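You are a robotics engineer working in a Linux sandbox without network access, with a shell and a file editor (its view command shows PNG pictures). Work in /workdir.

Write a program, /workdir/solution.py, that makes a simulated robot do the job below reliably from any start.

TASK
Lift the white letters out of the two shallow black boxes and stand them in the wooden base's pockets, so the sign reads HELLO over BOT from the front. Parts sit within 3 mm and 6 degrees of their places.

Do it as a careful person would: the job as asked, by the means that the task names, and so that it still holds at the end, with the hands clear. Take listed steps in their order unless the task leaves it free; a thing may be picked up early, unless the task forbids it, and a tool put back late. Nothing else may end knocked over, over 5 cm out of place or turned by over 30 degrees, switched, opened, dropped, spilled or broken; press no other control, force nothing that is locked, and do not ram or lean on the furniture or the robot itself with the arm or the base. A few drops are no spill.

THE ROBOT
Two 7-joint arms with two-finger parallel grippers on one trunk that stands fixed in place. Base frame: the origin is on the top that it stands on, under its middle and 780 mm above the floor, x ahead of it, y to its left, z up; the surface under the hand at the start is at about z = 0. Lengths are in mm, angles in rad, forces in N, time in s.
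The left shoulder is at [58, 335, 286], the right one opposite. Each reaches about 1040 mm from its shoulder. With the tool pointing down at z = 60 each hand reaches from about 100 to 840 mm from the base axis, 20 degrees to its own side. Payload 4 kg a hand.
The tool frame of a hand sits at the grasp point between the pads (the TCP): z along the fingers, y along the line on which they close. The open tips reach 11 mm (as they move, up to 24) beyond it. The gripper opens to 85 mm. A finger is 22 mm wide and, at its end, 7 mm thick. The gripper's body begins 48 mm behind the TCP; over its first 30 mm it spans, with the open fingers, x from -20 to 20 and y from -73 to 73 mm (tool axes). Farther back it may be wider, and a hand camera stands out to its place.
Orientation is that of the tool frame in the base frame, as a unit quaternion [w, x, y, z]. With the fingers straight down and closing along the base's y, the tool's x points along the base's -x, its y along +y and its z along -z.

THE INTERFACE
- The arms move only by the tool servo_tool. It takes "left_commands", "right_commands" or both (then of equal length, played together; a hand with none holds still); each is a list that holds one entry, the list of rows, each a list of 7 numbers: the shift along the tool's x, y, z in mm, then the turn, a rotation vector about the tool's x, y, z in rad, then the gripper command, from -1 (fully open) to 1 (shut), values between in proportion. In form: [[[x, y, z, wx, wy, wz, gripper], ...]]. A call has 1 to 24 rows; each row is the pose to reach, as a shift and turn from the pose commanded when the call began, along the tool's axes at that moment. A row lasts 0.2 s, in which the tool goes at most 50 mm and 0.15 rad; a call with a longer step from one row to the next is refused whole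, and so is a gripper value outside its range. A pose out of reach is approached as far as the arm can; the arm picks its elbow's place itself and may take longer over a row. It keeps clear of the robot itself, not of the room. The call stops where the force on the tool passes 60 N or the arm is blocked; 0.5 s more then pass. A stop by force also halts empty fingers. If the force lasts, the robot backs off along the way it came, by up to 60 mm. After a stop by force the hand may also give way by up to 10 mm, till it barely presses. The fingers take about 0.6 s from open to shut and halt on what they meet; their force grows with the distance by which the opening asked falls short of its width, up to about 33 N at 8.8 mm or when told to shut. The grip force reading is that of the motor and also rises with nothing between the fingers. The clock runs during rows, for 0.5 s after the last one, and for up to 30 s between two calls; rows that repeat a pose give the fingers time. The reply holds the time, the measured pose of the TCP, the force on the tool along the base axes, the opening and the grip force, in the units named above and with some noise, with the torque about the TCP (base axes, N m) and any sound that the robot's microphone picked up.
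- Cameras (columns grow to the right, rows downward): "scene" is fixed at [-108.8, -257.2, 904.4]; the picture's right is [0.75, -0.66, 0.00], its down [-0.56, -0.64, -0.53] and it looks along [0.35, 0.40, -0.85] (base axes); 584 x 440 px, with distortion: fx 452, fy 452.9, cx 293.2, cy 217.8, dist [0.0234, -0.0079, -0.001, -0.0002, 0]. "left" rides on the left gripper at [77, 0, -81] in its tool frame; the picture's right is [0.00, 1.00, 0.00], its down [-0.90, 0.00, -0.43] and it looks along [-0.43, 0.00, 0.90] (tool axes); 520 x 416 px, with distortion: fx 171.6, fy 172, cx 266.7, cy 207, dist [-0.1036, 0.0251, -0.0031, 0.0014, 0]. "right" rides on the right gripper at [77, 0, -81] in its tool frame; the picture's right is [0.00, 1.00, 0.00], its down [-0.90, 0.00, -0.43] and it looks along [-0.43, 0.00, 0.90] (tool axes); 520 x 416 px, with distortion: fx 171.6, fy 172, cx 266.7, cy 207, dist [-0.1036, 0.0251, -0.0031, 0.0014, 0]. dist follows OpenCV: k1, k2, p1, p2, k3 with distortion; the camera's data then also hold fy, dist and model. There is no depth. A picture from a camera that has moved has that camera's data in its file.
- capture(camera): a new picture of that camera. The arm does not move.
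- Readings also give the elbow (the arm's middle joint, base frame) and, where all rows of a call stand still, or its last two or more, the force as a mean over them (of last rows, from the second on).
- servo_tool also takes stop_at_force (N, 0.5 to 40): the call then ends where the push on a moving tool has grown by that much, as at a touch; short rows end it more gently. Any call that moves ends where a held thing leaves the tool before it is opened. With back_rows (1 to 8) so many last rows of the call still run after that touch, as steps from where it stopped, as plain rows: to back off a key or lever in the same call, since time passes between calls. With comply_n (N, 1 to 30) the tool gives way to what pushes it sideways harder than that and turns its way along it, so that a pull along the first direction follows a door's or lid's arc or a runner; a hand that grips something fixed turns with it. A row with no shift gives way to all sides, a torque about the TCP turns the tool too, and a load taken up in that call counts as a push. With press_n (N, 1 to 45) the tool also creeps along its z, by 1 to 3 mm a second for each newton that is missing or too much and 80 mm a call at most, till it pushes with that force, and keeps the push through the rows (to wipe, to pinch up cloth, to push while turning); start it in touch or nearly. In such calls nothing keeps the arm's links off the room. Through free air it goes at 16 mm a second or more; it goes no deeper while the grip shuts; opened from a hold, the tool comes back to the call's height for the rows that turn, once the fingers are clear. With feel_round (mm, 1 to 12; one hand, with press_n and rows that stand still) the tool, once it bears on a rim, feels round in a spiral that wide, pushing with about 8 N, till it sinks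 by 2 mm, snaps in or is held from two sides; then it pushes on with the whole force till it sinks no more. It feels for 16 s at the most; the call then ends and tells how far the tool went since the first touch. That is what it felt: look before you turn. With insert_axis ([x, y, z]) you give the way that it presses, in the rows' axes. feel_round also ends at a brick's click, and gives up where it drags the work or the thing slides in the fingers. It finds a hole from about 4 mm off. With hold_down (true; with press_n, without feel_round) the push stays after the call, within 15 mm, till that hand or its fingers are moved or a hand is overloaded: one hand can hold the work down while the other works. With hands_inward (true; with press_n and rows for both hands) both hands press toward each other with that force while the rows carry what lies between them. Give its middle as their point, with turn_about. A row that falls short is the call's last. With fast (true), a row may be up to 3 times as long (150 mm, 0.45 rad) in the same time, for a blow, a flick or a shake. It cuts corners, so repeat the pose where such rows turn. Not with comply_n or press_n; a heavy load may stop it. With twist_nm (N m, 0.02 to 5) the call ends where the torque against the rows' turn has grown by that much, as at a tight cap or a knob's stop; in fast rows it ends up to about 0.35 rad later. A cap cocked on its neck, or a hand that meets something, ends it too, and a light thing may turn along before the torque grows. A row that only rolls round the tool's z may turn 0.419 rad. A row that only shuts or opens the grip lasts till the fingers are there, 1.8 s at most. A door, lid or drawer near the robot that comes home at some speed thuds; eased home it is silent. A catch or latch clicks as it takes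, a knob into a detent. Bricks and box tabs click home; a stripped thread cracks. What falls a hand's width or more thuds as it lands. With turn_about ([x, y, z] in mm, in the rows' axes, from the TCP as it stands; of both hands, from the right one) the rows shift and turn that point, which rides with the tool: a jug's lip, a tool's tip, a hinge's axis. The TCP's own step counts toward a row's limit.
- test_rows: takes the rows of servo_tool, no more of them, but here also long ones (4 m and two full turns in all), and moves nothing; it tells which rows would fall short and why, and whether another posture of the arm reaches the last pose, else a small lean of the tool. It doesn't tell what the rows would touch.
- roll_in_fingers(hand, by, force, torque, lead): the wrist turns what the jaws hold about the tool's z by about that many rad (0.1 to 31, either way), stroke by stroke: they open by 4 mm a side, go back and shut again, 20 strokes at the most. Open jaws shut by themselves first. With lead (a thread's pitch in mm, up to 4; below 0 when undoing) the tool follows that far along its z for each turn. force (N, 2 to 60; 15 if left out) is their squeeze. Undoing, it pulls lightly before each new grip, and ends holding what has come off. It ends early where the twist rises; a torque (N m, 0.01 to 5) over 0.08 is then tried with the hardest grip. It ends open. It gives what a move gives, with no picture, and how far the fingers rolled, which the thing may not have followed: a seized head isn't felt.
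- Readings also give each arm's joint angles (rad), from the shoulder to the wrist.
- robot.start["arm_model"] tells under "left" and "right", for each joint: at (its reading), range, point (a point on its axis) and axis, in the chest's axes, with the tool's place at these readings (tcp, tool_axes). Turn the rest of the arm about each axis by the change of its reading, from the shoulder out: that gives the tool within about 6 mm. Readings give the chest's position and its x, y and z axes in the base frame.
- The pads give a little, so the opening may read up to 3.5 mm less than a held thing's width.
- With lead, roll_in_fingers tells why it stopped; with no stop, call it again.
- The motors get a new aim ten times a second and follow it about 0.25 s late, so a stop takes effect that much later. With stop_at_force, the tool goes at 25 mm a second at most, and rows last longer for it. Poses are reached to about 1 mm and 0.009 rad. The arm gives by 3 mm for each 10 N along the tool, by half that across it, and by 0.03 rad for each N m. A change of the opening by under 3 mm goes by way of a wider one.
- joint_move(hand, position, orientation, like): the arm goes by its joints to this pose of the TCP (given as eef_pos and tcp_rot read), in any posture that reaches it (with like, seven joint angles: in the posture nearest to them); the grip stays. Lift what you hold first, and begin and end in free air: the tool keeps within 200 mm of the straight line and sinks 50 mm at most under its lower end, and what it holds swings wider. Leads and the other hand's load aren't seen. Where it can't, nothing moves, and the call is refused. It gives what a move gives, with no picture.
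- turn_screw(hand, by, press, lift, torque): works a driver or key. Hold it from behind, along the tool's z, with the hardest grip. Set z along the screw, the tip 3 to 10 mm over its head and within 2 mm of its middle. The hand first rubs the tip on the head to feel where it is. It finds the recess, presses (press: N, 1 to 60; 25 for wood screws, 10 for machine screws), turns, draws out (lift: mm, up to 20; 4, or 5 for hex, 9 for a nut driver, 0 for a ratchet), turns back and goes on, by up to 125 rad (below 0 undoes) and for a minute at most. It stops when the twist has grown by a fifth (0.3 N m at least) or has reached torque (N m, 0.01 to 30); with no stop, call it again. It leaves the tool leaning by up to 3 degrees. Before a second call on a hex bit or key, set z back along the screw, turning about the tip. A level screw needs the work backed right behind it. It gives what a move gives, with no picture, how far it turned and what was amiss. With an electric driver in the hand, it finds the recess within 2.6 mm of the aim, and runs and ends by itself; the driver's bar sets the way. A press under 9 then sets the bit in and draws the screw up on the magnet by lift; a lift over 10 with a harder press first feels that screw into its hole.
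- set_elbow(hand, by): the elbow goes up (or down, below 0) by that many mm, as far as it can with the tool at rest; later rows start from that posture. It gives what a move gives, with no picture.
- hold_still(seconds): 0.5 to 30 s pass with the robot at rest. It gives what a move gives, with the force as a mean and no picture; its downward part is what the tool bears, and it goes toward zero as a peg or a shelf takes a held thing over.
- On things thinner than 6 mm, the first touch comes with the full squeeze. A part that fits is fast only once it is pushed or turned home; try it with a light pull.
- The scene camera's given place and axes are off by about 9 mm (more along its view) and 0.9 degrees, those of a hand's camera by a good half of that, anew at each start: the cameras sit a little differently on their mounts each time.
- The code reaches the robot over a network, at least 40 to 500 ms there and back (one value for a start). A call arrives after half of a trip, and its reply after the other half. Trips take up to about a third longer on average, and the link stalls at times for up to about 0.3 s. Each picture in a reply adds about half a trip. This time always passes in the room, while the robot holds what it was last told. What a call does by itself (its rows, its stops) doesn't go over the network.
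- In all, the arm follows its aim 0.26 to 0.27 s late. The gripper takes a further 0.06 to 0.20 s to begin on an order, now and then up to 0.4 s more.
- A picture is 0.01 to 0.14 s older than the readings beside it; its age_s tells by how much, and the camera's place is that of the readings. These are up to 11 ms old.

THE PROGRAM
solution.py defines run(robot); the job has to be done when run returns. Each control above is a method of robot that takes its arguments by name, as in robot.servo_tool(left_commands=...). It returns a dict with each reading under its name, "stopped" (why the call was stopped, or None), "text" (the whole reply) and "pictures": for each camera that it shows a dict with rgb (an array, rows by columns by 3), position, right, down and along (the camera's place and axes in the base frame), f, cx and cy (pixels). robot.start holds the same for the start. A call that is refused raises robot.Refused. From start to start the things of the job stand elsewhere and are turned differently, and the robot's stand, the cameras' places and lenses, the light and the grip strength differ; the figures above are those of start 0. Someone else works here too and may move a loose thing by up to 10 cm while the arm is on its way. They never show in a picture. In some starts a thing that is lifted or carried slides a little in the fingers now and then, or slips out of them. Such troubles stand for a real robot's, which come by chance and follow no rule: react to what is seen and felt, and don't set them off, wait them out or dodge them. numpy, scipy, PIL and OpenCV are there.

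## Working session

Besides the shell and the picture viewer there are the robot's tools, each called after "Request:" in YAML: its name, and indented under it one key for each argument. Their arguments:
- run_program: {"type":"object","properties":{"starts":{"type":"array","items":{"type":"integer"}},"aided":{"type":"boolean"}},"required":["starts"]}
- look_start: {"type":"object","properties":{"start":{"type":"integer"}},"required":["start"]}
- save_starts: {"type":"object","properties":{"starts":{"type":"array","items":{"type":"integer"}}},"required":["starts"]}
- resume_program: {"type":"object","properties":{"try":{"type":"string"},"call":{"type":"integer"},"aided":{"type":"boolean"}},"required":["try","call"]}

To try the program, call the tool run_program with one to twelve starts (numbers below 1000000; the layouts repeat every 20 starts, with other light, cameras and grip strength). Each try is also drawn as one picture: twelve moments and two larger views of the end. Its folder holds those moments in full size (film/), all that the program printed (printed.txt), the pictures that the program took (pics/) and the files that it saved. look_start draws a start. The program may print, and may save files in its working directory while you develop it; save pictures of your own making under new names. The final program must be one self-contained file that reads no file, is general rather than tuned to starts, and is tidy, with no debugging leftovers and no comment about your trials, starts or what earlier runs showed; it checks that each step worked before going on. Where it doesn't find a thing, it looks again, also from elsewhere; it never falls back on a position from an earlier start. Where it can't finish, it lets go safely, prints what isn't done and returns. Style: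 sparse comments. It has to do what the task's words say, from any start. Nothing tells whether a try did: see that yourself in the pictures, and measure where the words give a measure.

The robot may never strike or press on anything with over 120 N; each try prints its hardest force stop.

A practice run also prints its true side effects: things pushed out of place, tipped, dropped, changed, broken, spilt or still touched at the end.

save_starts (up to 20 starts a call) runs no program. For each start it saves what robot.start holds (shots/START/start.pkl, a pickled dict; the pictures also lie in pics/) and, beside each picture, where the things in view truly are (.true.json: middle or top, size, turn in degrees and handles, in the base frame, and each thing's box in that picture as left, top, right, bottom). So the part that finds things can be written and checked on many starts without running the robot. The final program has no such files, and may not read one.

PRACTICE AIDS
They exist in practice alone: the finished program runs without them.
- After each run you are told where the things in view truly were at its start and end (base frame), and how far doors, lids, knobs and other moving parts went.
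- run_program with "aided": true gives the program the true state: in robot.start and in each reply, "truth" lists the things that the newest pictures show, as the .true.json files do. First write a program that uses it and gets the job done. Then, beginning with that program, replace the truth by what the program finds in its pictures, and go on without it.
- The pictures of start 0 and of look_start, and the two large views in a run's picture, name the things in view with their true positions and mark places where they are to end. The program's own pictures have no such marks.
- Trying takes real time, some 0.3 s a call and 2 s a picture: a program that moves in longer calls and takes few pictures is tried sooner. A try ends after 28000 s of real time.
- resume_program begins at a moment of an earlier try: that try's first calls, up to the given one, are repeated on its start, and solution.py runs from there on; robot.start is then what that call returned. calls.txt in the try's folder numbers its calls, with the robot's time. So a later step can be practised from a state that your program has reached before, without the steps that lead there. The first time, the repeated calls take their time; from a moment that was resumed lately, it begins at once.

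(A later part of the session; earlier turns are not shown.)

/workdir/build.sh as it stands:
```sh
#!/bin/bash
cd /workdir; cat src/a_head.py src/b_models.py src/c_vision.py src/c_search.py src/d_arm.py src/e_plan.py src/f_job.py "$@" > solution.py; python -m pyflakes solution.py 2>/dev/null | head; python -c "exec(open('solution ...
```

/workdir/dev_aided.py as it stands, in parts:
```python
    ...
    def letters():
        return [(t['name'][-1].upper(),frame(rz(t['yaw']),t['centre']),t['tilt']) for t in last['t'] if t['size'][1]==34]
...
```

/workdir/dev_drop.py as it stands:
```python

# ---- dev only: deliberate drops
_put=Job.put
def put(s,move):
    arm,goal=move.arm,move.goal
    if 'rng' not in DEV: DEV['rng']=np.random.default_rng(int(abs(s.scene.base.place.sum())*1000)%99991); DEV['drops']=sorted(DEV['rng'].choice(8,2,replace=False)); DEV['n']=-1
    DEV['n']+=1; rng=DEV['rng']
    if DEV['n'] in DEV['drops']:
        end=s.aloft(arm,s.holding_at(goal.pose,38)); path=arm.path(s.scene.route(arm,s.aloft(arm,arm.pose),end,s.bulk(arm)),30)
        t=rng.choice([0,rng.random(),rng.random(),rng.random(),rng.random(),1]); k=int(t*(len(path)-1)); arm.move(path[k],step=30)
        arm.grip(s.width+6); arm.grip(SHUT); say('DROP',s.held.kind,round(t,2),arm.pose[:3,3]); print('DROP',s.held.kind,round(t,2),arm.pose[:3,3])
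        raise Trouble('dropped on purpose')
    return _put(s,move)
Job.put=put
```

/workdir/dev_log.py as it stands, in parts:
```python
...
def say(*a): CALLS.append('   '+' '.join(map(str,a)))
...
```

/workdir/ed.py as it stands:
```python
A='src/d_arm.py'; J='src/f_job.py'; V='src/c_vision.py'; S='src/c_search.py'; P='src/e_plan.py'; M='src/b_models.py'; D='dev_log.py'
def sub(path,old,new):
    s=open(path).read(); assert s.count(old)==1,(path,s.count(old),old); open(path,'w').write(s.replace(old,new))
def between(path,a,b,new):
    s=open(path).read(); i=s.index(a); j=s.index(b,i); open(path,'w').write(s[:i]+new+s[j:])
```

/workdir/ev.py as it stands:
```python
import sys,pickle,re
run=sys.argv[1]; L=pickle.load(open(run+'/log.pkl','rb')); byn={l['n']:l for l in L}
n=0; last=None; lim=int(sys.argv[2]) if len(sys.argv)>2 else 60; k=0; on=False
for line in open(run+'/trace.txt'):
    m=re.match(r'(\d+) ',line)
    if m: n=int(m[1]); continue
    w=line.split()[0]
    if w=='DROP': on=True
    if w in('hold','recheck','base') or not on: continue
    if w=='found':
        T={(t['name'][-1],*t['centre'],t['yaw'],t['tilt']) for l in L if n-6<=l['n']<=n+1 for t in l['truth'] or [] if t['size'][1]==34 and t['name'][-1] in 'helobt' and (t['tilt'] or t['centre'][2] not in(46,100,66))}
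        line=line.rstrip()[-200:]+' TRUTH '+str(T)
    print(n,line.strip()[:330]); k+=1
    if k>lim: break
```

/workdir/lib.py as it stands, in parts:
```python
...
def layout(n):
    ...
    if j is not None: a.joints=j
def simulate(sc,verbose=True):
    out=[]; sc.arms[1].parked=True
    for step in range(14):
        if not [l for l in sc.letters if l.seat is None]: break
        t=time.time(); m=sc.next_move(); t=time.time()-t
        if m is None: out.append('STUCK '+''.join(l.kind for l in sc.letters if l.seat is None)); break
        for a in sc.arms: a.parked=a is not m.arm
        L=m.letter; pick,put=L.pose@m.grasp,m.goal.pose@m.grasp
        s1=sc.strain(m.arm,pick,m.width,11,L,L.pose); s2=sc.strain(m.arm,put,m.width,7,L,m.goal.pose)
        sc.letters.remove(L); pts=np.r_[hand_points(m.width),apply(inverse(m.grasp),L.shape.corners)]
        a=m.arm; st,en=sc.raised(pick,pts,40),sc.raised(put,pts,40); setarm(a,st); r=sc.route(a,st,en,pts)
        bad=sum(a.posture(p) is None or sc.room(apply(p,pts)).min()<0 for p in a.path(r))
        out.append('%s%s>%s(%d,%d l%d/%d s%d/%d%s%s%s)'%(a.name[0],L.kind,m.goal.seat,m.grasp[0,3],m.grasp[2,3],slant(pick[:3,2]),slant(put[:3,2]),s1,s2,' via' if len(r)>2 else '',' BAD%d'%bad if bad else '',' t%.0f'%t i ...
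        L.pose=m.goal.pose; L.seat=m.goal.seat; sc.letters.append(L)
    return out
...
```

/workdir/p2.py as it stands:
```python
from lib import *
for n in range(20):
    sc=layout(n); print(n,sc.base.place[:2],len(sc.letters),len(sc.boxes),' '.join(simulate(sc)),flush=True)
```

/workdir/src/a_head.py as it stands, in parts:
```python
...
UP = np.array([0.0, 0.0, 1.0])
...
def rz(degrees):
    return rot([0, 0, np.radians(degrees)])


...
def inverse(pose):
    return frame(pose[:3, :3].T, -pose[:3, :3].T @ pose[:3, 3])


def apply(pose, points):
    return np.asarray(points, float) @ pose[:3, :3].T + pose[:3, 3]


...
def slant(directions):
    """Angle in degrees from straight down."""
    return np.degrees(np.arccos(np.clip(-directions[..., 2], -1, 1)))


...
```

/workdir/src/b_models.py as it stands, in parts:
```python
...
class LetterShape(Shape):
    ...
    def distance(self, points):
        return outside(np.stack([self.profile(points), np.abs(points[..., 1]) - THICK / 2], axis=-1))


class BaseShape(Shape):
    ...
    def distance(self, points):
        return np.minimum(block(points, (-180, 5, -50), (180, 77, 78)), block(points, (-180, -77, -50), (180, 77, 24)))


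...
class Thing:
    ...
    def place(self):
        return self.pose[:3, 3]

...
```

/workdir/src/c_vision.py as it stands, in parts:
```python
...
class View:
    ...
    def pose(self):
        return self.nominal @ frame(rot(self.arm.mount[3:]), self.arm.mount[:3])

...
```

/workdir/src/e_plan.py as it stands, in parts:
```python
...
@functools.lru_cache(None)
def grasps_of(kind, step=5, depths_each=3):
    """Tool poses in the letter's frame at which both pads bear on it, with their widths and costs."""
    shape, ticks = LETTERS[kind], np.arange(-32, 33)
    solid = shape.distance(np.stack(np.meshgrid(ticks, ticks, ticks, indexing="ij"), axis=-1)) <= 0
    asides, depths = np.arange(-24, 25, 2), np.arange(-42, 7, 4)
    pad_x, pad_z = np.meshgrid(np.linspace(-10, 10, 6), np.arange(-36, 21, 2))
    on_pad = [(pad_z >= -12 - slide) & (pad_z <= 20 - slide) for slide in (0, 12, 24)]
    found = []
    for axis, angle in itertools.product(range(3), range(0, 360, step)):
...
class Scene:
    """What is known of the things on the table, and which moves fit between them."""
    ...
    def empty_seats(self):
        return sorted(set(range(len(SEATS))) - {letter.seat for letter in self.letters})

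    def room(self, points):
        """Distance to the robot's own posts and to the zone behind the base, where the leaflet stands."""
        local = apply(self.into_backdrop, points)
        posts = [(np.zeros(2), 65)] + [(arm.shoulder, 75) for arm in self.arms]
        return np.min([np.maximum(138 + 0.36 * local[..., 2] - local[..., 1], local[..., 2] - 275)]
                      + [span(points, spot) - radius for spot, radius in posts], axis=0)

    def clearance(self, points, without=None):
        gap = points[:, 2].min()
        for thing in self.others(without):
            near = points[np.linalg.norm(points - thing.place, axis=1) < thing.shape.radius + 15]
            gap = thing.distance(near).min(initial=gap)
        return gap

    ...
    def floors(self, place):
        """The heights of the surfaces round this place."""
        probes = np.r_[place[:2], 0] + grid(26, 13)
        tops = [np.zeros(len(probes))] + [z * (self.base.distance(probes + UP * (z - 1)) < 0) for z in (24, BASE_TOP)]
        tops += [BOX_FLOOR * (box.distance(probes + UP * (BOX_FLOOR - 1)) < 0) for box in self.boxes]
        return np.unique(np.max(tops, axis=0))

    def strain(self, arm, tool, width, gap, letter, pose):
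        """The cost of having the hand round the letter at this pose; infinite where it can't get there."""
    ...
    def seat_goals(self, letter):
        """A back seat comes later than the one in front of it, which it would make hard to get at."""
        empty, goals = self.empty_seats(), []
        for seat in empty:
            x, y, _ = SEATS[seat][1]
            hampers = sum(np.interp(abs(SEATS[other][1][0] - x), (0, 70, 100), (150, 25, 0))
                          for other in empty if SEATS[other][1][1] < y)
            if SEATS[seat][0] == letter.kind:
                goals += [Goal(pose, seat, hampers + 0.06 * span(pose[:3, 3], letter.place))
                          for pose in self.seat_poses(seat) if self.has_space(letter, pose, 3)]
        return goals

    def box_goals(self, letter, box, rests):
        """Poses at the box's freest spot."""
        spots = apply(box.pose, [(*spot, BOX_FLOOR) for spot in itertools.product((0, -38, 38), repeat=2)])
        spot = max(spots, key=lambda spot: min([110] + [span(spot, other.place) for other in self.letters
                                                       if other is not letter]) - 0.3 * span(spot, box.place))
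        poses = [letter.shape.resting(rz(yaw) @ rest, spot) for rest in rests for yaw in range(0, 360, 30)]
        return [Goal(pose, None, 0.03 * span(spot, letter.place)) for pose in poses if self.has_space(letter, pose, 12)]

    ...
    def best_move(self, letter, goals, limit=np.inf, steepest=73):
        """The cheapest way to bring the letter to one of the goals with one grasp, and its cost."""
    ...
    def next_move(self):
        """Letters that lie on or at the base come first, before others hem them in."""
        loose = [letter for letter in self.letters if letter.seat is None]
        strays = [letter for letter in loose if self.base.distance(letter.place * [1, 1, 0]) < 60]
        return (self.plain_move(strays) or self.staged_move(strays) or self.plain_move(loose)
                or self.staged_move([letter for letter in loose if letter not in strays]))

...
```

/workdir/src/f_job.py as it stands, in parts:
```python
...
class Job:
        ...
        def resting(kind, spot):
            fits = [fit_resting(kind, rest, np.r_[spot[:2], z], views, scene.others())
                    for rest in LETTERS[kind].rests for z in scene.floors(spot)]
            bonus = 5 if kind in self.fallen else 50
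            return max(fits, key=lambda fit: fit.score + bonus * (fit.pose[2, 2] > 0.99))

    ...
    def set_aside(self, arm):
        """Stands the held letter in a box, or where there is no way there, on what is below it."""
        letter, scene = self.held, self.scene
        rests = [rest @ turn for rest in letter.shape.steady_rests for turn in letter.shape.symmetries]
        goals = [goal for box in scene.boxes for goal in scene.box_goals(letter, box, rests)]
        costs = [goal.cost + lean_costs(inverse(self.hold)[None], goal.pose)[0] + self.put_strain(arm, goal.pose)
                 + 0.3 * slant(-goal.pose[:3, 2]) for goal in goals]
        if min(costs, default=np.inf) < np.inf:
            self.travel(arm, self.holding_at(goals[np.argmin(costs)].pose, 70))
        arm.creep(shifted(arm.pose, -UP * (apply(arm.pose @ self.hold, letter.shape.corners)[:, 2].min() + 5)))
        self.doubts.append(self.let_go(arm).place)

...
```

```bash
cd /workdir && python - <<'E'
from ed import *
sub(J,"+ 0.3 * slant(-goal.pose[:3, 2])","+ 0.5 * slant(-goal.pose[:3, 2])")
sub('lib.py','def simulate(sc,verbose=True):','def simulate(sc,steps=16):')
sub('lib.py','for step in range(14):','for step in range(steps):')
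E
cat > p3.py <<'E'
from lib import *
import sys
for seed in range(int(sys.argv[1]),int(sys.argv[2])):
    rng=np.random.default_rng(seed); n=rng.integers(20); sc=layout(n); k=rng.integers(8); simulate(sc,k)
    L=sc.next_move().letter; sc.letters.remove(L); home=L.place.copy(); seat=sc.seat_goals(L)[0].pose[:3,3]
    while True:
        t=rng.choice([0,rng.random(),rng.random(),1]); p=home+(seat-home)*t+rng.normal(0,45,3); f=sc.floors(p)
        z=rng.choice(f); rest=L.shape.rests[rng.integers(len(L.shape.rests))]
        L.pose=L.shape.resting(rz(rng.random()*360)@rest,np.r_[p[:2],z]); pts=apply(L.pose,L.shape.points)
        under=np.r_[p[:2],z-1]
        ok=z==0 or min(t.distance(under[None])[0] for t in [sc.base]+sc.boxes)<0
        if ok and sc.clearance(pts+UP*1.5)>1 and sc.room(pts).min()>-12: break
    sc.letters.append(L); loc=apply(inverse(sc.base.pose),L.place); t=time.time()
    out=simulate(sc)
    print(seed,'lay',n,'k',k,L.kind,'up',rest[2].round(1),'at',L.place.round(),'local',loc.round(),'t%.0f'%(time.time()-t),' '.join(o for o in out if o[1]==L.kind or 'STUCK' in o or 'BAD' in o),flush=True)
E
export OMP_NUM_THREADS=1 OPENBLAS_NUM_THREADS=1; (python p2.py > p2.txt 2>&1; python p3.py 0 30 > p3a.txt 2>&1) & (python p3.py 30 65 > p3b.txt 2>&1) & sleep 570; cat p2.txt | cut -c1-330; cat p3a.txt p3b.txt
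```

```text
0 [265. 130.] 8 2 lT>7(0,14 l0/0 s0/0 t9) rO>4(0,22 l0/0 s0/0) rB>5(-7,20 l14/14 s0/2) rL>3(-8,5 l0/0 s0/0) rH>0(6,6 l0/0 s0/4) lO>6(0,23 l20/20 s0/1) lL>2(-8,5 l0/0 s0/0) lE>1(-2,14 l0/0 s14/2)
1 [315.  30.] 8 2 lT>7(-1,17 l4/4 s0/0) rO>4(0,14 l0/0 s1/0) rB>5(-3,17 l4/4 s0/0) rL>3(-8,5 l0/0 s0/0) rH>0(14,6 l0/0 s0/0) lE>1(10,23 l25/24 s0/0) lO>6(20,36 l29/29 s2/6) lL>2(-9,6 l4/4 s3/0)
2 [315. 130.] 8 2 lO>6(-1,17 l4/4 s0/0) lT>7(-8,14 l0/0 s0/0) rO>4(0,14 l0/0 s0/0) rL>3(-8,5 l0/0 s0/0) rB>5(-5,17 l10/10 s0/0) lE>1(-2,10 l0/0 s0/0) lL>2(-8,5 l0/0 s0/0) rH>0(12,8 l4/4 s0/2)
3 [315.  80.] 8 2 lO>6(1,17 l4/4 s0/0) lT>7(0,14 l0/0 s0/0) rL>3(-18,5 l0/0 s0/0) rO>4(0,18 l0/0 s1/0) rB>5(-9,19 l20/20 s0/0) lL>2(-8,5 l0/0 s0/0) lE>1(-7,11 l25/25 s0/0) rH>0(6,6 l0/0 s1/0)
4 [315. -70.] 8 2 lO>6(0,18 l0/0 s0/0) lT>7(0,14 l0/0 s10/0) lL>3(-8,5 l0/0 s0/0) rO>4(0,14 l0/0 s5/0) rB>5(-5,21 l10/10 s0/0) rH>0(-14,5 l0/0 s0/0) lE>1(-9,15 l20/20 s5/1) lL>2(-15,7 l10/10 s1/0)
5 [315. -20.] 8 2 lT>7(0,14 l0/0 s0/0) rO>4(7,10 l0/0 s2/0) rL>3(-8,5 l0/0 s0/0) rB>5(-4,29 l4/4 s0/0) rH>0(-14,5 l0/0 s0/0) lO>6(-3,19 l14/14 s7/0) lL>2(-8,5 l0/0 s0/0) lE>1(0,10 l10/10 s0/0)
6 [315.  80.] 8 2 lT>7(0,14 l0/0 s0/0) rO>4(0,14 l0/0 s0/0) rB>5(-5,17 l10/10 s0/0) rH>0(6,6 l0/0 s0/0) rL>3(-8,5 l0/0 s0/0) lO>6(-6,25 l15/14 s0/0) lE>1(-2,10 l0/0 s0/0) lL>2(-8,5 l0/0 s0/0)
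7 [315. 130.] 8 2 lO>6(0,14 l0/0 s0/0) lT>7(0,14 l0/0 s0/0 t2) rO>4(0,14 l0/0 s0/0) rL>3(-8,5 l0/0 s0/0) rB>5(-2,34 l0/0 s6/0) lE>1(-2,10 l0/0 s0/0) lL>2(-8,5 l0/0 s0/0) rH>0(-20,8 l4/4 s0/0)
8 [315. -20.] 8 2 lO>6(0,14 l0/0 s0/0) lT>7(7,14 l0/0 s1/0) lL>3(-8,5 l0/0 s0/0) rO>4(0,22 l0/0 s2/0) rB>5(5,34 l0/0 s3/0) lE>1(7,17 l5/4 s0/0) rH>0(14,6 l0/0 s0/0) rL>2(-9,33 l14/14 s0/3)
9 [315.  80.] 8 2 lT>7(0,14 l0/0 s0/0) rO>4(0,14 l0/0 s0/0) rB>5(-3,17 l4/4 s0/0) rH>0(14,6 l0/0 s0/0) rL>3(-8,5 l0/0 s0/0) lE>1(2,13 l19/19 s0/0) lO>6(25,34 l24/24 s0/6) lL>2(-4,10 l0/0 s0/0)
10 [215. -70.] 8 2 lO>6(3,17 l10/10 s0/0) lT>7(9,17 l4/4 s0/0) lL>3(-8,5 l0/0 s0/0) rO>4(1,13 l4/4 s2/0) rB>5(3,33 l10/10 s7/0 via) rH>0(14,6 l0/0 s0/0) rE>1(0,14 l4/4 s13/0) lL>2(-12,10 l20/20 s22/0)
11 [315.  80.] 8 2 lT>7(0,14 l0/0 s0/0) rO>4(0,18 l0/0 s1/0) lO>6(7,20 l19/19 s0/0) lL>3(-8,5 l0/0 s0/0) rB>5(-2,34 l0/0 s3/0) rL>2(-6,8 l14/14 s0/0) rH>0(-14,5 l0/0 s0/0) lE>1(2,13 l20/19 s0/0)
12 [265.  30.] 8 2 lT>7(0,14 l0/0 s0/0) rO>4(0,14 l0/0 s0/0) rB>5(-14,23 l10/10 s0/0) rH>0(14,6 l0/0 s0/0) lO>6(-4,17 l15/14 s0/2) lL>2(-8,5 l0/0 s0/0) rL>3(-15,7 l10/10 s0/0) rE>1(-6,12 l20/20 s14/0)
13 [265.  30.] 8 2 rO>6(0,14 l0/0 s0/0) lT>7(9,17 l5/4 s0/0) lL>3(-8,5 l0/0 s1/0) lO>4(14,25 l29/29 s0/1) rL>2(-13,9 l25/25 s0/0) rH>0(22,10 l0/0 s0/0) lB>5(-3,21 l4/4 s19/0) lE>1(-2,9 l4/4 s0/4)
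14 [315.  80.] 8 2 lT>7(0,14 l0/0 s0/0) rO>4(0,14 l0/0 s0/0) rB>5(5,14 l0/0 s4/0) rL>3(-8,5 l0/0 s0/0) rH>0(14,6 l0/0 s0/0) lE>1(0,10 l10/10 s0/0) rO>6(3,17 l10/10 s20/0) lL>2(-9,6 l4/4 s0/0)
15 [315.  30.] 8 2 lT>7(0,14 l0/0 s0/0) rO>4(0,14 l0/0 s0/0) rB>5(-3,17 l5/4 s0/0) rH>0(14,6 l0/0 s0/0) rL>3(-10,12 l10/10 s0/0) lE>1(0,10 l14/14 s0/0) lO>6(-23,31 l25/25 s0/6) lL>2(-12,34 l0/0 s0/0)
16 [315. -20.] 8 2 lO>6(1,17 l4/4 s0/0) lT>7(0,14 l0/0 s0/0) rO>4(0,14 l0/0 s0/0) rL>3(-19,12 l5/4 s0/0) rB>5(-10,23 l25/25 s0/0) lL>2(-8,5 l0/0 s0/0) lE>1(-5,8 l20/20 s0/0) rH>0(14,6 l0/0 s0/0)
17 [315.  80.] 8 2 lT>7(0,14 l0/0 s0/0) rO>4(0,34 l0/0 s0/0) rL>3(-10,9 l4/4 s0/0) rH>0(-14,5 l0/0 s0/0) rB>5(-14,35 l20/20 s0/8) rO>6(3,17 l10/10 s13/0) lL>2(-9,6 l4/4 s0/0) lE>1(-13,10 l14/14 s0/0)
18 [315.  30.] 8 2 lO>6(0,18 l0/0 s0/0) lT>7(0,14 l0/0 s0/0) rO>4(0,14 l0/0 s0/0) rL>3(-19,16 l4/4 s0/0) rB>5(-25,35 l20/20 s3/0) rH>0(-12,8 l4/4 s0/0) lL>2(-8,5 l0/0 s4/0) lE>1(-6,12 l20/20 s0/0)
19 [315. -70.] 8 2 lO>6(3,17 l10/10 s0/0) lT>7(5,26 l4/4 s0/0) lL>3(-8,5 l0/0 s0/0) rB>5(-2,14 l0/0 s0/6) rL>2(-12,8 l10/10 s0/3) rO>4(0,26 l0/0 s18/0) rH>0(14,6 l0/0 s0/0) lE>1(-8,11 l30/30 s0/0)
0 lay 17 k 5 O up [-0.9  0.  -0.5] at [273.  80.  46.] local [ -96. -126.   31.] t1 lO>6(-23,-31 l36/25 s13/15)
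1 lay 9 k 4 L up [0. 0. 1.] at [356.  11. 100.] local [296.   9.  66.] t1 rL>3(-8,5 l0/0 s0/0) lL>2(-4,10 l0/0 s0/0)
2 lay 16 k 2 O up [0. 0. 1.] at [ 356. -158.  100.] local [197. 118.  30.] t2 lO>4(0,14 l0/0 s19/0)
3 lay 16 k 0 O up [-1.   0.  -0.2] at [273. -20.  46.] local [147.  20. 109.] t3 rO>6(-13,-22 l47/30 s8/3) rO>4(0,14 l0/0 s0/0)
4 lay 14 k 7 L up [ 0. -1.  0.] at [356.  80. 100.] local [31. 24. 95.] t114 lL>None(-20,0 l0/0 s13/7 t58) rL>None(-14,12 l45/44 s0/9 t56) rL>2(-8,5 l0/0 s0/0)
5 lay 13 k 6 B up [0. 1. 0.] at [223.  99.  46.] local [ -57. -116.   17.] t59 rB>None(0,0 l70/20 s21/4 via t58) lB>5(-2,14 l0/0 s4/0)
6 lay 8 k 4 B up [-1.   0.  -0.2] at [273.  49.  46.] local [-62.  36. 104.] t76 lB>None(-8,16 l55/45 s10/0 t74) lB>5(-2,14 l0/0 s0/0)
7 lay 18 k 5 H up [0. 1. 0.] at [356. 168. 100.] local [295. -25.  53.] t65 rH>None(-12,0 l4/4 s11/0 t35) rH>None(0,11 l29/60 s9/1 t30) rH>0(20,8 l4/4 s0/0)
30 lay 2 k 1 T up [0. 0. 1.] at [273.  61.  46.] local [-350.   54.   66.] t7 lT>7(0,14 l0/0 s0/0)
31 lay 10 k 7 L up [0. 1. 0.] at [256. -70. 100.] local [314.  29.  53.] t61 rL>None(-11,0 l20/20 s0/0 t32) rL>None(-14,23 l59/29 s5/9 t29) rL>2(-18,8 l4/4 s0/0)
32 lay 17 k 1 O up [-1.   0.  -0.2] at [356. -58. 100.] local [282.  -1.  67.] t3 lO>6(14,25 l29/29 s0/0) lO>4(-13,-8 l47/29 s5/0)
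33 lay 17 k 3 H up [0. 0. 1.] at [356. 218. 100.] local [207. -22.  30.] t64 rH>None(0,13 l4/4 s0/0 t60) rH>0(14,6 l0/0 s0/0)
34 lay 1 k 0 T up [0. 0. 1.] at [273. -39.  46.] local [ 44. -30.  54.] t4 lT>7(7,26 l0/0 s10/0)
35 lay 2 k 2 O up [-0.2  0.  -1. ] at [356.  -8. 100.] local [291.  -8.  66.] t5 rO>4(-1,-13 l7/4 s2/0)
36 lay 7 k 1 T up [0. 1. 0.] at [273.  61.  46.] local [ 93. -37.  41.] t101 lT>None(0,-4 l0/0 s0/0 t45) lT>None(0,18 l40/50 s20/0 t50) lT>7(-11,16 l10/10 s0/1)
37 lay 3 k 5 L up [1. 0. 0.] at [356.  80. 100.] local [-325.   49.   59.] t112 lL>None(10,-18 l0/0 s4/0 t55) lL>None(9,10 l40/49 s11/0 t56) lL>2(-8,5 l0/0 s0/0)
38 lay 4 k 3 O up [-0.5  0.  -0.9] at [ 356. -208.  100.] local [130.  77. 109.] t1 rO>4(-4,-13 l7/20 s0/0)
39 lay 19 k 4 L up [0. 1. 0.] at [356. -70. 100.] local [134. -50.  41.] t54 rL>None(-14,16 l19/70 s12/0 t50) rL>2(-8,5 l0/0 s0/0)
```

```bash
cd /workdir && cat > p4.py <<'E'
from lib import *
import lib,sys,re
src=open('src/e_plan.py').read()
for name,rep in (('old','(0, 70, 100), (150, 25, 0)'),('A','(0, 70, 140), (150, 40, 8)'),('B','(0, 70, 140), (150, 60, 15)')):
    ns=vars(lib); exec(re.sub(r'\(0, 70, 1\d\d\), \(150, \d+, \d+\)',rep,src),ns); tot=[]; sw=0
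    for n in range(20):
        sc=layout(n); sc.arms[1].parked=True
        for step in range(8):
            m=sc.next_move(); L=m.letter; sw+=m.arm.parked
            for a in sc.arms: a.parked=a is not m.arm
            g,w,c=ns['grasps_of'](L.kind); k=np.abs(g-m.grasp).sum((1,2)).argmin()
            tot.append((c[k],slant((L.pose@m.grasp)[:3,2]),sc.strain(m.arm,L.pose@m.grasp,m.width,11,L,L.pose),sc.strain(m.arm,m.goal.pose@m.grasp,m.width,7,L,m.goal.pose)))
            L.pose=m.goal.pose; L.seat=m.goal.seat
    tot=np.array(tot); print(name,'mean',tot.mean(0),'grasp>10',(tot[:,0]>10).sum(),'>20',(tot[:,0]>20).sum(),'lean>22',(tot[:,1]>22).sum(),'switches',sw/20,flush=True)
E
export OMP_NUM_THREADS=1 OPENBLAS_NUM_THREADS=1; python p4.py; sleep 300; tail -n +9 p3a.txt; tail -n +11 p3b.txt
```

```text
old mean [5.24 5.47 1.41 0.42] grasp>10 20 >20 8 lean>22 9 switches 2.6
A mean [5.   5.78 1.49 0.26] grasp>10 18 >20 6 lean>22 11 switches 2.9
B mean [5.   5.78 1.49 0.26] grasp>10 18 >20 6 lean>22 11 switches 2.85
Still running in the background as job /tmp/bash_jobs.1000/4713b93d8252 (pid 4764).
```

```bash
cd /workdir && python - <<'E'
from ed import *
sub(P,'(0, 70, 100), (150, 25, 0)','(0, 70, 140), (150, 40, 8)')
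E
cat > dev_flip.py <<'E'


# ---- dev only: deliberately lay a letter down
_next=Scene.next_move
def next_move(s):
    m=_next(s)
    if 'frng' not in DEV: DEV['frng']=np.random.default_rng(int(abs(s.base.place.sum())*1000)%99989); DEV['flip']=DEV['frng'].integers(2,8)
    if m and m.goal.seat is not None and DEV['flip'] is not None and 8-len(s.empty_seats())>=DEV['flip']:
        L=m.letter; rests=L.shape.steady_rests[1:]
        for i in DEV['frng'].permutation(len(rests)):
            f=s.best_move(L,[g for b in s.boxes for g in s.box_goals(L,b,[rests[i]])])[0]
            if f: DEV['flip']=None; say('FLIP',L.kind,rests[i][2]); print('FLIP',L.kind,rests[i][2]); return f
    return m
Scene.next_move=next_move
E
sed -i 's/choice(8,2,replace=False)/choice(8,DROPS,replace=False)/; s/^_put=Job.put/DROPS=1\n_put=Job.put/' dev_drop.py; sed -i "s/if w=='DROP': on=True/if w in('DROP','FLIP'): on=True/" ev.py; sleep 200;  tail -n +9 p3a.txt | cut -c1-250; tail -n +11 p3b.txt | cut -c1-250
```

```text
8 lay 14 k 2 B up [-0.  0. -1.] at [273. 149.  46.] local [ 248. -133.   30.] t147 rB>None(14,-41 l35/54 s0/9 t76) rB>5(15,38 l65/24 s0/6 t69)
9 lay 8 k 6 H up [-1.  0.  0.] at [356. 118. 100.] local [319.  30.  64.] t99 rH>None(-6,-2 l0/0 s0/0 t45) rH>0(-18,23 l59/30 s3/0 t53)
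10 lay 15 k 7 L up [-0.  0. -1.] at [356.  30. 100.] local [-298.  -20.   66.] t121 lL>None(9,-21 l45/44 s9/0 t61) lL>2(2,28 l60/29 s12/7 t60)
11 lay 2 k 1 T up [-0.  0. -1.] at [273.  61.  46.] local [-358.   60.   66.] t85 lT>None(-12,-18 l49/60 s22/0 t78) lT>7(-14,40 l39/30 s9/6)
12 lay 12 k 2 B up [ 0. -1.  0.] at [223.  99.  46.] local [451.  -3.  17.] t76 rB>None(-2,26 l45/44 s0/9 t72) rB>5(-10,22 l0/0 s0/7)
13 lay 17 k 6 L up [-0.  0. -1.] at [356.  80. 100.] local [-222.   17.   30.] t207 rL>None(12,-31 l24/65 s16/0 t157) rL>2(4,23 l60/29 s12/0 t50)
14 lay 3 k 6 E up [1. 0. 0.] at [356. 149. 100.] local [-309.  -47.   61.] t70 lE>None(15,15 l34/55 s9/0 t69) lE>1(-2,10 l0/0 s0/0)
15 lay 18 k 5 H up [0. 0. 1.] at [356. 168. 100.] local [302. -19.  66.] t1 rH>0(-14,5 l0/0 s1/0)
16 lay 10 k 4 B up [0. 0. 1.] at [173.  -1.  46.] local [171. -39.  54.] t3 lB>5(5,18 l0/0 s20/0)
17 lay 14 k 6 O up [-1.   0.  -0.2] at [273.  80.  46.] local [  -1. -128.   31.] t54 lO>None(-16,0 l27/65 s6/0 t20) lO>None(-1,0 l10/10 s7/0 t16) lO>None(0,14 l35/54 s9/3 t17) lO>6(-1,21 l4/4 s0/6)
18 lay 17 k 3 H up [-1.  0.  0.] at [356. 218. 100.] local [-155.   41.  106.] t45 lH>0(-5,8 l59/30 s9/0 t44)
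40 lay 11 k 5 L up [-0.  0. -1.] at [356.  80. 100.] local [291.  25.  66.] t113 rL>None(0,-21 l35/55 s9/3 t56) rL>None(-14,12 l45/45 s0/9 t56) rL>2(-8,5 l0/0 s0/0)
41 lay 13 k 7 E up [-0.  0. -1.] at [306.  99. 100.] local [-76.  21. 108.] t93 lE>None(13,-33 l55/35 s0/9 t49) lE>1(17,38 l60/29 s0/8 t44)
42 lay 1 k 6 O up [-0.5  0.  -0.9] at [280. 152.  55.] local [-122.  -35.   55.] t137 STUCK O
43 lay 10 k 5 H up [-1.  0.  0.] at [256.  68. 100.] local [-133.   16.  106.] t101 lH>None(-10,-2 l0/0 s0/0 t60) lH>None(-14,16 l50/40 s9/0 t40) lH>0(-20,8 l4/4 s0/0)
44 lay 13 k 0 O up [-0.5  0.  -0.9] at [223.  30.  46.] local [119.  76. 109.] t6 lO>6(0,-14 l27/0 s5/0) lO>4(14,25 l29/29 s0/1)
45 lay 18 k 4 B up [-0.  0. -1.] at [273.  99.  46.] local [ 364. -113.   66.] t138 rB>None(-11,-20 l49/29 s1/9 t66) rB>None(-29,17 l30/70 s9/3 t69) rB>5(2,25 l10/10 s0/13)
46 lay 10 k 7 L up [0. 0. 1.] at [256. -70. 100.] local [-14.  64. 108.] t3 rL>2(-20,18 l0/0 s3/6 t2)
47 lay 1 k 5 E up [ 0. -1.  0.] at [356.  99. 100.] local [-356. -122.   53.] t103 lE>None(-13,0 l24/24 s0/0 t53) lE>None(0,23 l30/59 s9/0 t49) lE>1(-5,17 l10/10 s0/2)
48 lay 2 k 3 L up [ 0. -1.  0.] at [356. 130. 100.] local [267. -16.  53.] t57 lL>3(-8,5 l0/0 s0/0) rL>None(-14,15 l40/49 s8/0 t54) rL>2(-8,5 l0/0 s0/0)
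49 lay 0 k 2 B up [0. 1. 0.] at [223. 199.  46.] local [342. -43.  53.] t53 rB>None(-2,24 l45/45 s8/14 t50) rB>5(-2,22 l0/0 s0/7)
50 lay 15 k 6 O up [-1.   0.  -0.2] at [273.  30.  46.] local [-390.  -78.   67.] t16 lO>6(-10,-33 l72/4 s20/0 t16)
51 lay 7 k 7 H up [-0.  0. -1.] at [356. 268. 100.] local [347.  67.  66.] t114 rH>None(-2,-5 l39/50 s0/9 t57) rH>0(-20,31 l59/30 s3/0 t57)
```

```bash
cd /workdir && pkill -f p3.py; ./build.sh dev_log.py dev_drop.py dev_flip.py
```

```text
1521 solution.py
```

Request:
run_program:
  starts: [501,504,506,507,509,510,513,517]
  aided: true

```text
start 501: the program ran to its end; ended at 529 s after 245 calls; force stops 0; side effects: none; picture: runs/012_start501/film.png
truly, at the start (base frame, mm): letter h middle [355.0, -345.0, 66.0], turned -105.0 degrees; letter e middle [201.0, 396.0, 66.0], turned 90.0 degrees; letter l middle [303.0, -239.0, 66.0], turned -109.0 degrees; letter l middle [282.0, 309.0, 66.0], turned 1.0 degrees; letter o middle [200.0, 310.0, 66.0], turned -87.0 degrees; letter b middle [282.0, -308.0, 66.0], turned 174.0 degrees; letter o middle [381.0, -263.0, 66.0], turned -19.0 degrees; letter t middle [270.0, 411.0, 66.0], turned -121.0 degrees; sign leaflet middle [550.0, 235.0, 133.0], turned -90.0 degrees; letter m middle [561.0, -38.0, 30.0], turned -98.0 degrees; shallow letter box middle [329.0, -292.0, 33.0], turned -107.0 degrees; stepped sign base middle [315.0, 30.0, 39.0], turned -90.0 degrees; letter a middle [640.0, -314.0, 72.0], turned -11.0 degrees; letter r middle [641.0, -254.0, 72.0], turned -101.0 degrees; letter w middle [659.0, -384.0, 72.0], turned -101.0 degrees; capital letter s middle [692.0, -268.0, 72.0], turned -105.0 degrees
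truly, at the end (base frame, mm): letter h middle [356.0, 168.0, 100.0], turned -91.0 degrees; letter e middle [357.0, 98.0, 100.0], turned -90.0 degrees; letter l middle [356.0, -39.0, 100.0], turned -90.0 degrees; letter l middle [356.0, 29.0, 100.0], turned -90.0 degrees; letter o middle [273.0, 30.0, 46.0], turned 90.0 degrees; letter b middle [273.0, 98.0, 46.0], turned -90.0 degrees; letter o middle [355.0, -107.0, 100.0], turned 90.0 degrees; letter t middle [272.0, -39.0, 46.0], turned 90.0 degrees; shallow letter box middle [241.0, 353.0, 33.0], turned -90.0 degrees
FLIP O [0. 1. 0.]
DROP O 0.14 [222.  282.8 222.2]
Retrying: dropped on purpose
The sign reads HELLO over BOT.
calls 245 pics 76 cpu 92 feels 0 presses 2

start 504: the program ran to its end; ended at 865 s after 314 calls; force stops 0; side effects: none; picture: runs/012_start504/film.png
truly, at the start (base frame, mm): letter h middle [321.0, -427.0, 66.0], turned -87.0 degrees; letter e middle [229.0, 260.0, 66.0], turned 84.0 degrees; letter l middle [238.0, -342.0, 66.0], turned -91.0 degrees; letter l middle [315.0, 198.0, 66.0], turned -116.0 degrees; letter o middle [248.0, 190.0, 66.0], turned -83.0 degrees; letter b middle [235.0, -412.0, 66.0], turned 102.0 degrees; letter o middle [303.0, -334.0, 66.0], turned 20.0 degrees; letter t middle [324.0, 281.0, 66.0], turned -89.0 degrees; letter w middle [659.0, -484.0, 72.0], turned -101.0 degrees; letter a middle [640.0, -414.0, 72.0], turned -11.0 degrees; small letter s middle [703.0, -430.0, 64.0], turned -14.0 degrees; letter r middle [641.0, -354.0, 72.0], turned -101.0 degrees; letter box middle [666.0, -433.0, 47.0], turned -102.0 degrees; capital letter s middle [692.0, -368.0, 72.0], turned -105.0 degrees; sign leaflet middle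 [550.0, 135.0, 133.0], turned -90.0 degrees; stepped sign base middle [315.0, -70.0, 39.0], turned -90.0 degrees
truly, at the end (base frame, mm): letter h middle [355.0, 69.0, 100.0], turned 90.0 degrees; letter e middle [355.0, -1.0, 100.0], turned -89.0 degrees; letter l middle [357.0, -70.0, 100.0], turned -91.0 degrees; letter l middle [357.0, -140.0, 100.0], turned -90.0 degrees; letter o middle [272.0, -71.0, 46.0], turned -89.0 degrees; letter b middle [272.0, -2.0, 46.0], turned -89.0 degrees; letter o middle [356.0, -208.0, 100.0], turned 90.0 degrees; letter t middle [273.0, -140.0, 46.0], turned -90.0 degrees; shallow letter box middle [279.0, -384.0, 33.0], turned -89.0 degrees
DROP B 0.22 [ 239.1 -353.9  221.2]
Retrying: dropped on purpose
FLIP E [-1.  0. -0.]
Retrying: the E has slid too far in the fingers
The sign reads HELLO over BOT.
calls 314 pics 93 cpu 223 feels 0 presses 1

start 506: the program ran to its end; ended at 1615 s after 525 calls; force stops 0; side effects: none; picture: runs/012_start506/film.png
truly, at the start (base frame, mm): letter h middle [302.0, -326.0, 66.0], turned -116.0 degrees; letter e middle [255.0, 470.0, 66.0], turned 82.0 degrees; letter l middle [269.0, -212.0, 66.0], turned -120.0 degrees; letter l middle [325.0, 374.0, 66.0], turned -7.0 degrees; letter o middle [243.0, 385.0, 66.0], turned -95.0 degrees; letter b middle [246.0, -289.0, 66.0], turned 160.0 degrees; letter o middle [341.0, -250.0, 66.0], turned -30.0 degrees; letter t middle [336.0, 459.0, 66.0], turned -101.0 degrees; stepped sign base middle [315.0, 80.0, 39.0], turned -90.0 degrees; letter m middle [561.0, 12.0, 30.0], turned -98.0 degrees; sign leaflet middle [550.0, 285.0, 133.0], turned -90.0 degrees; letter a middle [640.0, -264.0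, 72.0], turned -11.0 degrees; letter w middle [659.0, -334.0, 72.0], turned -101.0 degrees; letter r middle [641.0, -204.0, 72.0], turned -101.0 degrees; shallow letter box middle [285.0, -269.0, 33.0], turned -118.0 degrees; capital letter s middle [692.0, -218.0, 72.0], turned -105.0 degrees
truly, at the end (base frame, mm): letter h middle [356.0, 217.0, 100.0], turned 90.0 degrees; letter e middle [356.0, 148.0, 100.0], turned -90.0 degrees; letter l middle [356.0, 81.0, 100.0], turned -90.0 degrees; letter l middle [356.0, 10.0, 100.0], turned -90.0 degrees; letter o middle [272.0, 80.0, 46.0], turned 90.0 degrees; letter b middle [273.0, 147.0, 46.0], turned -90.0 degrees; letter o middle [356.0, -58.0, 100.0], turned -90.0 degrees; letter t middle [271.0, 11.0, 46.0], turned 89.0 degrees; shallow letter box middle [290.0, 422.0, 33.0], turned -98.0 degrees
DROP L 0.63 [325.9 -16.7 206.7]
Retrying: dropped on purpose
FLIP H [-1.  0.  0.]
Retrying: the right arm did not arrive (stopped in row 19 (right hand): the arm was blocked (forearm on something outside); the commanded pose is now the measured one)
Retrying: the right arm did not arrive (stopped in row 19 (right hand): the arm was blocked (forearm on something outside); the commanded pose is now the measured one)
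Retrying: the right arm did not arrive (stopped in row 11 (right hand): the arm was blocked (forearm on something outside); the commanded pose is now the measured one)
Retrying: the right arm did not arrive (stopped in row 15 (right hand): the arm was blocked; the commanded pose is now the measured one)
Retrying: the right arm did not arrive (stopped in row 19 (right hand): the arm was blocked (forearm on something outside); the commanded pose is now the measured one)
Retrying: the right arm did not arrive (stopped in row 11 (right hand): the arm was blocked (forearm on something outside); the commanded pose is now the measured one)
Retrying: the right arm did not arrive (stopped in row 15 (right hand): the arm was blocked; the commanded pose is now the measured one)
Retrying: the right arm did not arrive (stopped in row 19 (right hand): the arm was blocked (forearm on something outside); the commanded pose is now the measured one)
Retrying: the right arm did not arrive (stopped in row 10 (right hand): the arm was blocked; the commanded pose is now the measured one)
Retrying: the fingers met something on the way to the H
Retrying: the fingers met something on the way to the H
Retrying: the fingers met something on the way to the H
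The sign reads HELLO over BOT.
calls 525 pics 166 cpu 847 feels 0 presses 1

start 507: the program ran to its end; ended at 959 s after 391 calls; force stops 0; side effects: none; picture: runs/012_start507/film.png
truly, at the start (base frame, mm): letter h middle [369.0, -230.0, 66.0], turned 9.0 degrees; letter e middle [244.0, 507.0, 66.0], turned 114.0 degrees; letter l middle [284.0, -162.0, 66.0], turned -78.0 degrees; letter l middle [354.0, 462.0, 66.0], turned 25.0 degrees; letter o middle [279.0, 428.0, 66.0], turned -63.0 degrees; letter b middle [305.0, -245.0, 66.0], turned -75.0 degrees; letter o middle [363.0, -142.0, 66.0], turned 12.0 degrees; letter t middle [318.0, 540.0, 66.0], turned -69.0 degrees; stepped sign base middle [315.0, 130.0, 39.0], turned -90.0 degrees; sign leaflet middle [550.0, 335.0, 133.0], turned -90.0 degrees; letter m middle [561.0, 62.0, 30.0], turned -98.0 degrees; letter r middle [641.0, -154.0, 72.0], turned -101.0 degrees; shallow letter box middle [334.0, -194.0, 33.0], turned -76.0 degrees; letter a middle [640.0, -214.0, 72.0], turned -11.0 degrees; capital letter s middle [692.0, -168.0, 72.0], turned -105.0 degrees; letter w middle [659.0, -284.0, 72.0], turned -101.0 degrees
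truly, at the end (base frame, mm): letter h middle [356.0, 267.0, 100.0], turned 90.0 degrees; letter e middle [356.0, 199.0, 100.0], turned -90.0 degrees; letter l middle [355.0, 61.0, 100.0], turned -90.0 degrees; letter l middle [356.0, 129.0, 100.0], turned -90.0 degrees; letter o middle [273.0, 129.0, 46.0], turned -90.0 degrees; letter b middle [273.0, 199.0, 46.0], turned -91.0 degrees; letter o middle [355.0, -8.0, 100.0], turned 90.0 degrees; letter t middle [272.0, 62.0, 46.0], turned 90.0 degrees; shallow letter box middle [299.0, 484.0, 33.0], turned -66.0 degrees
Retrying: the B slipped out
DROP H 1.0 [354.9 261.6 209.8]
Retrying: dropped on purpose
FLIP H [-1.  0.  0.]
Retrying: the H does not stand as it should
The sign reads HELLO over BOT.
calls 391 pics 118 cpu 262 feels 0 presses 2

start 509: the program ran to its end; ended at 732 s after 301 calls; force stops 0; side effects: none; picture: runs/012_start509/film.png
truly, at the start (base frame, mm): letter h middle [362.0, -289.0, 66.0], turned -99.0 degrees; letter e middle [210.0, 425.0, 66.0], turned 98.0 degrees; letter l middle [298.0, -190.0, 66.0], turned -103.0 degrees; letter l middle [304.0, 352.0, 66.0], turned 9.0 degrees; letter o middle [222.0, 340.0, 66.0], turned -79.0 degrees; letter b middle [282.0, -274.0, 66.0], turned -100.0 degrees; letter o middle [378.0, -205.0, 66.0], turned -13.0 degrees; letter t middle [283.0, 422.0, 66.0], turned 25.0 degrees; letter a middle [640.0, -264.0, 72.0], turned -11.0 degrees; stepped sign base middle [315.0, 80.0, 39.0], turned -90.0 degrees; letter r middle [641.0, -204.0, 72.0], turned -101.0 degrees; letter w middle [659.0, -334.0, 72.0], turned -101.0 degrees; sign leaflet middle [550.0, 285.0, 133.0], turned -90.0 degrees; letter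 m middle [561.0, 12.0, 30.0], turned -98.0 degrees; shallow letter box middle [330.0, -240.0, 33.0], turned -101.0 degrees; capital letter s middle [692.0, -218.0, 72.0], turned -105.0 degrees
truly, at the end (base frame, mm): letter e middle [355.0, 148.0, 100.0], turned -90.0 degrees; letter l middle [355.0, 80.0, 100.0], turned -90.0 degrees; letter l middle [356.0, 12.0, 100.0], turned -90.0 degrees; letter o middle [357.0, -57.0, 100.0], turned -90.0 degrees; letter b middle [273.0, 149.0, 46.0], turned -90.0 degrees; letter o middle [273.0, 78.0, 46.0], turned 90.0 degrees; letter t middle [273.0, 11.0, 46.0], turned 90.0 degrees; shallow letter box middle [257.0, 389.0, 33.0], turned -82.0 degrees
DROP T 0.45 [280.6 255.4 183.2]
Retrying: dropped on purpose
FLIP L [ 0. -1.  0.]
The sign reads HELLO over BOT.
calls 301 pics 87 cpu 161 feels 0 presses 0

start 510: the program ran to its end; ended at 306 s after 107 calls; force stops 0; side effects: none; picture: runs/012_start510/film.png
truly, at the start (base frame, mm): letter h middle [263.0, -472.0, 66.0], turned -95.0 degrees; letter e middle [206.0, 304.0, 66.0], turned -86.0 degrees; letter l middle [190.0, -357.0, 66.0], turned -117.0 degrees; letter l middle [282.0, 212.0, 66.0], turned -10.0 degrees; letter o middle [202.0, 201.0, 66.0], turned -86.0 degrees; letter b middle [202.0, -456.0, 66.0], turned 11.0 degrees; letter o middle [273.0, -386.0, 66.0], turned -9.0 degrees; letter t middle [282.0, 288.0, 66.0], turned -92.0 degrees; sign leaflet middle [450.0, 135.0, 133.0], turned -90.0 degrees; letter w middle [559.0, -484.0, 72.0], turned -101.0 degrees; letter a middle [540.0, -414.0, 72.0], turned -11.0 degrees; letter r middle [541.0, -354.0, 72.0], turned -101.0 degrees; letter m middle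 [461.0, -138.0, 30.0], turned -98.0 degrees; small letter s middle [603.0, -430.0, 64.0], turned -14.0 degrees; capital letter s middle [592.0, -368.0, 72.0], turned -105.0 degrees; letter box middle [566.0, -433.0, 47.0], turned -102.0 degrees
truly, at the end (base frame, mm): letter h middle [263.0, -472.0, 66.0], turned -95.0 degrees; letter e middle [206.0, 304.0, 66.0], turned -86.0 degrees; letter l middle [190.0, -357.0, 66.0], turned -117.0 degrees; letter l middle [286.0, 215.0, 66.0], turned -7.0 degrees; letter o middle [173.0, -69.0, 46.0], turned -90.0 degrees; letter b middle [202.0, -456.0, 66.0], turned 11.0 degrees; letter o middle [188.0, 195.0, 53.0], turned -77.0 degrees; letter t middle [173.0, -140.0, 46.0], turned -90.0 degrees; shallow letter box middle [227.0, -424.0, 33.0], turned -97.0 degrees
FLIP O [0. 1. 0.]
Retrying: the O does not stand as it should
Stopped: the right arm did not arrive (out of reach)
Not done: the H of HELLO, the E of HELLO, the L of HELLO, the L of HELLO, the O of HELLO, the B of BOT
calls 107 pics 31 cpu 62 feels 0 presses 0

start 513: the program ran to its end; ended at 930 s after 378 calls; force stops 0; side effects: none; picture: runs/012_start513/film.png
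truly, at the start (base frame, mm): letter h middle [294.0, -333.0, 66.0], turned -81.0 degrees; letter e middle [264.0, 402.0, 66.0], turned -135.0 degrees; letter l middle [203.0, -258.0, 66.0], turned -85.0 degrees; letter l middle [307.0, 291.0, 66.0], turned -11.0 degrees; letter o middle [227.0, 326.0, 66.0], turned -87.0 degrees; letter b middle [213.0, -343.0, 66.0], turned -82.0 degrees; letter o middle [284.0, -248.0, 66.0], turned 5.0 degrees; letter t middle [325.0, 375.0, 66.0], turned -105.0 degrees; letter w middle [609.0, -384.0, 72.0], turned -101.0 degrees; letter a middle [590.0, -314.0, 72.0], turned -11.0 degrees; sign leaflet middle [500.0, 235.0, 133.0], turned -90.0 degrees; letter m middle [511.0, -38.0, 30.0], turned -98.0 degrees; letter r middle [591.0, -254.0, 72.0], turned -101.0 degrees; small letter s middle [653.0, -330.0, 64.0], turned -14.0 degrees; letter box middle [616.0, -333.0, 47.0], turned -102.0 degrees; capital letter s middle [642.0, -268.0, 72.0], turned -105.0 degrees
truly, at the end (base frame, mm): letter e middle [306.0, 99.0, 100.0], turned -91.0 degrees; letter l middle [306.0, 31.0, 100.0], turned -90.0 degrees; letter l middle [306.0, -39.0, 100.0], turned -90.0 degrees; letter o middle [305.0, -108.0, 100.0], turned 90.0 degrees; letter b middle [222.0, 100.0, 46.0], turned -90.0 degrees; letter o middle [223.0, 31.0, 46.0], turned 90.0 degrees; letter t middle [222.0, -38.0, 46.0], turned 90.0 degrees; shallow letter box middle [276.0, 342.0, 33.0], turned -102.0 degrees
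Retrying: the O is not where it was seen
FLIP L [0. 1. 0.]
DROP H 0.7 [302.5  33.5 206.7]
Retrying: dropped on purpose
The sign reads HELLO over BOT.
calls 378 pics 113 cpu 259 feels 0 presses 0

start 517: the program ran to its end; ended at 729 s after 276 calls; force stops 0; side effects: none; picture: runs/012_start517/film.png
truly, at the start (base frame, mm): letter h middle [316.0, -271.0, 66.0], turned 34.0 degrees; letter e middle [188.0, 415.0, 66.0], turned -169.0 degrees; letter l middle [245.0, -211.0, 66.0], turned -86.0 degrees; letter l middle [295.0, 378.0, 66.0], turned 16.0 degrees; letter o middle [216.0, 357.0, 66.0], turned -72.0 degrees; letter b middle [254.0, -297.0, 66.0], turned -83.0 degrees; letter o middle [327.0, -203.0, 66.0], turned 4.0 degrees; letter t middle [273.0, 461.0, 66.0], turned -78.0 degrees; letter w middle [659.0, -334.0, 72.0], turned -101.0 degrees; letter a middle [640.0, -264.0, 72.0], turned -11.0 degrees; letter r middle [641.0, -204.0, 72.0], turned -101.0 degrees; stepped sign base middle [315.0, 80.0, 39.0], turned -90.0 degrees; small letter s middle [703.0, -280.0, 64.0], turned -14.0 degrees; letter m middle [561.0, 12.0, 30.0], turned -98.0 degrees; letter box middle [666.0, -283.0, 47.0], turned -102.0 degrees; capital letter s middle [692.0, -218.0, 72.0], turned -105.0 degrees
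truly, at the end (base frame, mm): letter h middle [356.0, 217.0, 100.0], turned 89.0 degrees; letter e middle [357.0, 149.0, 100.0], turned -90.0 degrees; letter l middle [356.0, 10.0, 100.0], turned -90.0 degrees; letter l middle [355.0, 80.0, 100.0], turned -90.0 degrees; letter o middle [356.0, -58.0, 100.0], turned 90.0 degrees; letter b middle [273.0, 149.0, 46.0], turned -90.0 degrees; letter o middle [273.0, 79.0, 46.0], turned 90.0 degrees; letter t middle [273.0, 12.0, 46.0], turned 90.0 degrees; shallow letter box middle [244.0, 409.0, 33.0], turned -75.0 degrees
DROP L 0.87 [344.    0.5 175.7]
Retrying: dropped on purpose
FLIP B [-1.   0.  -0.2]
Retrying: the fingers met something on the way to the B
The sign reads HELLO over BOT.
calls 276 pics 83 cpu 107 feels 0 presses 1
```

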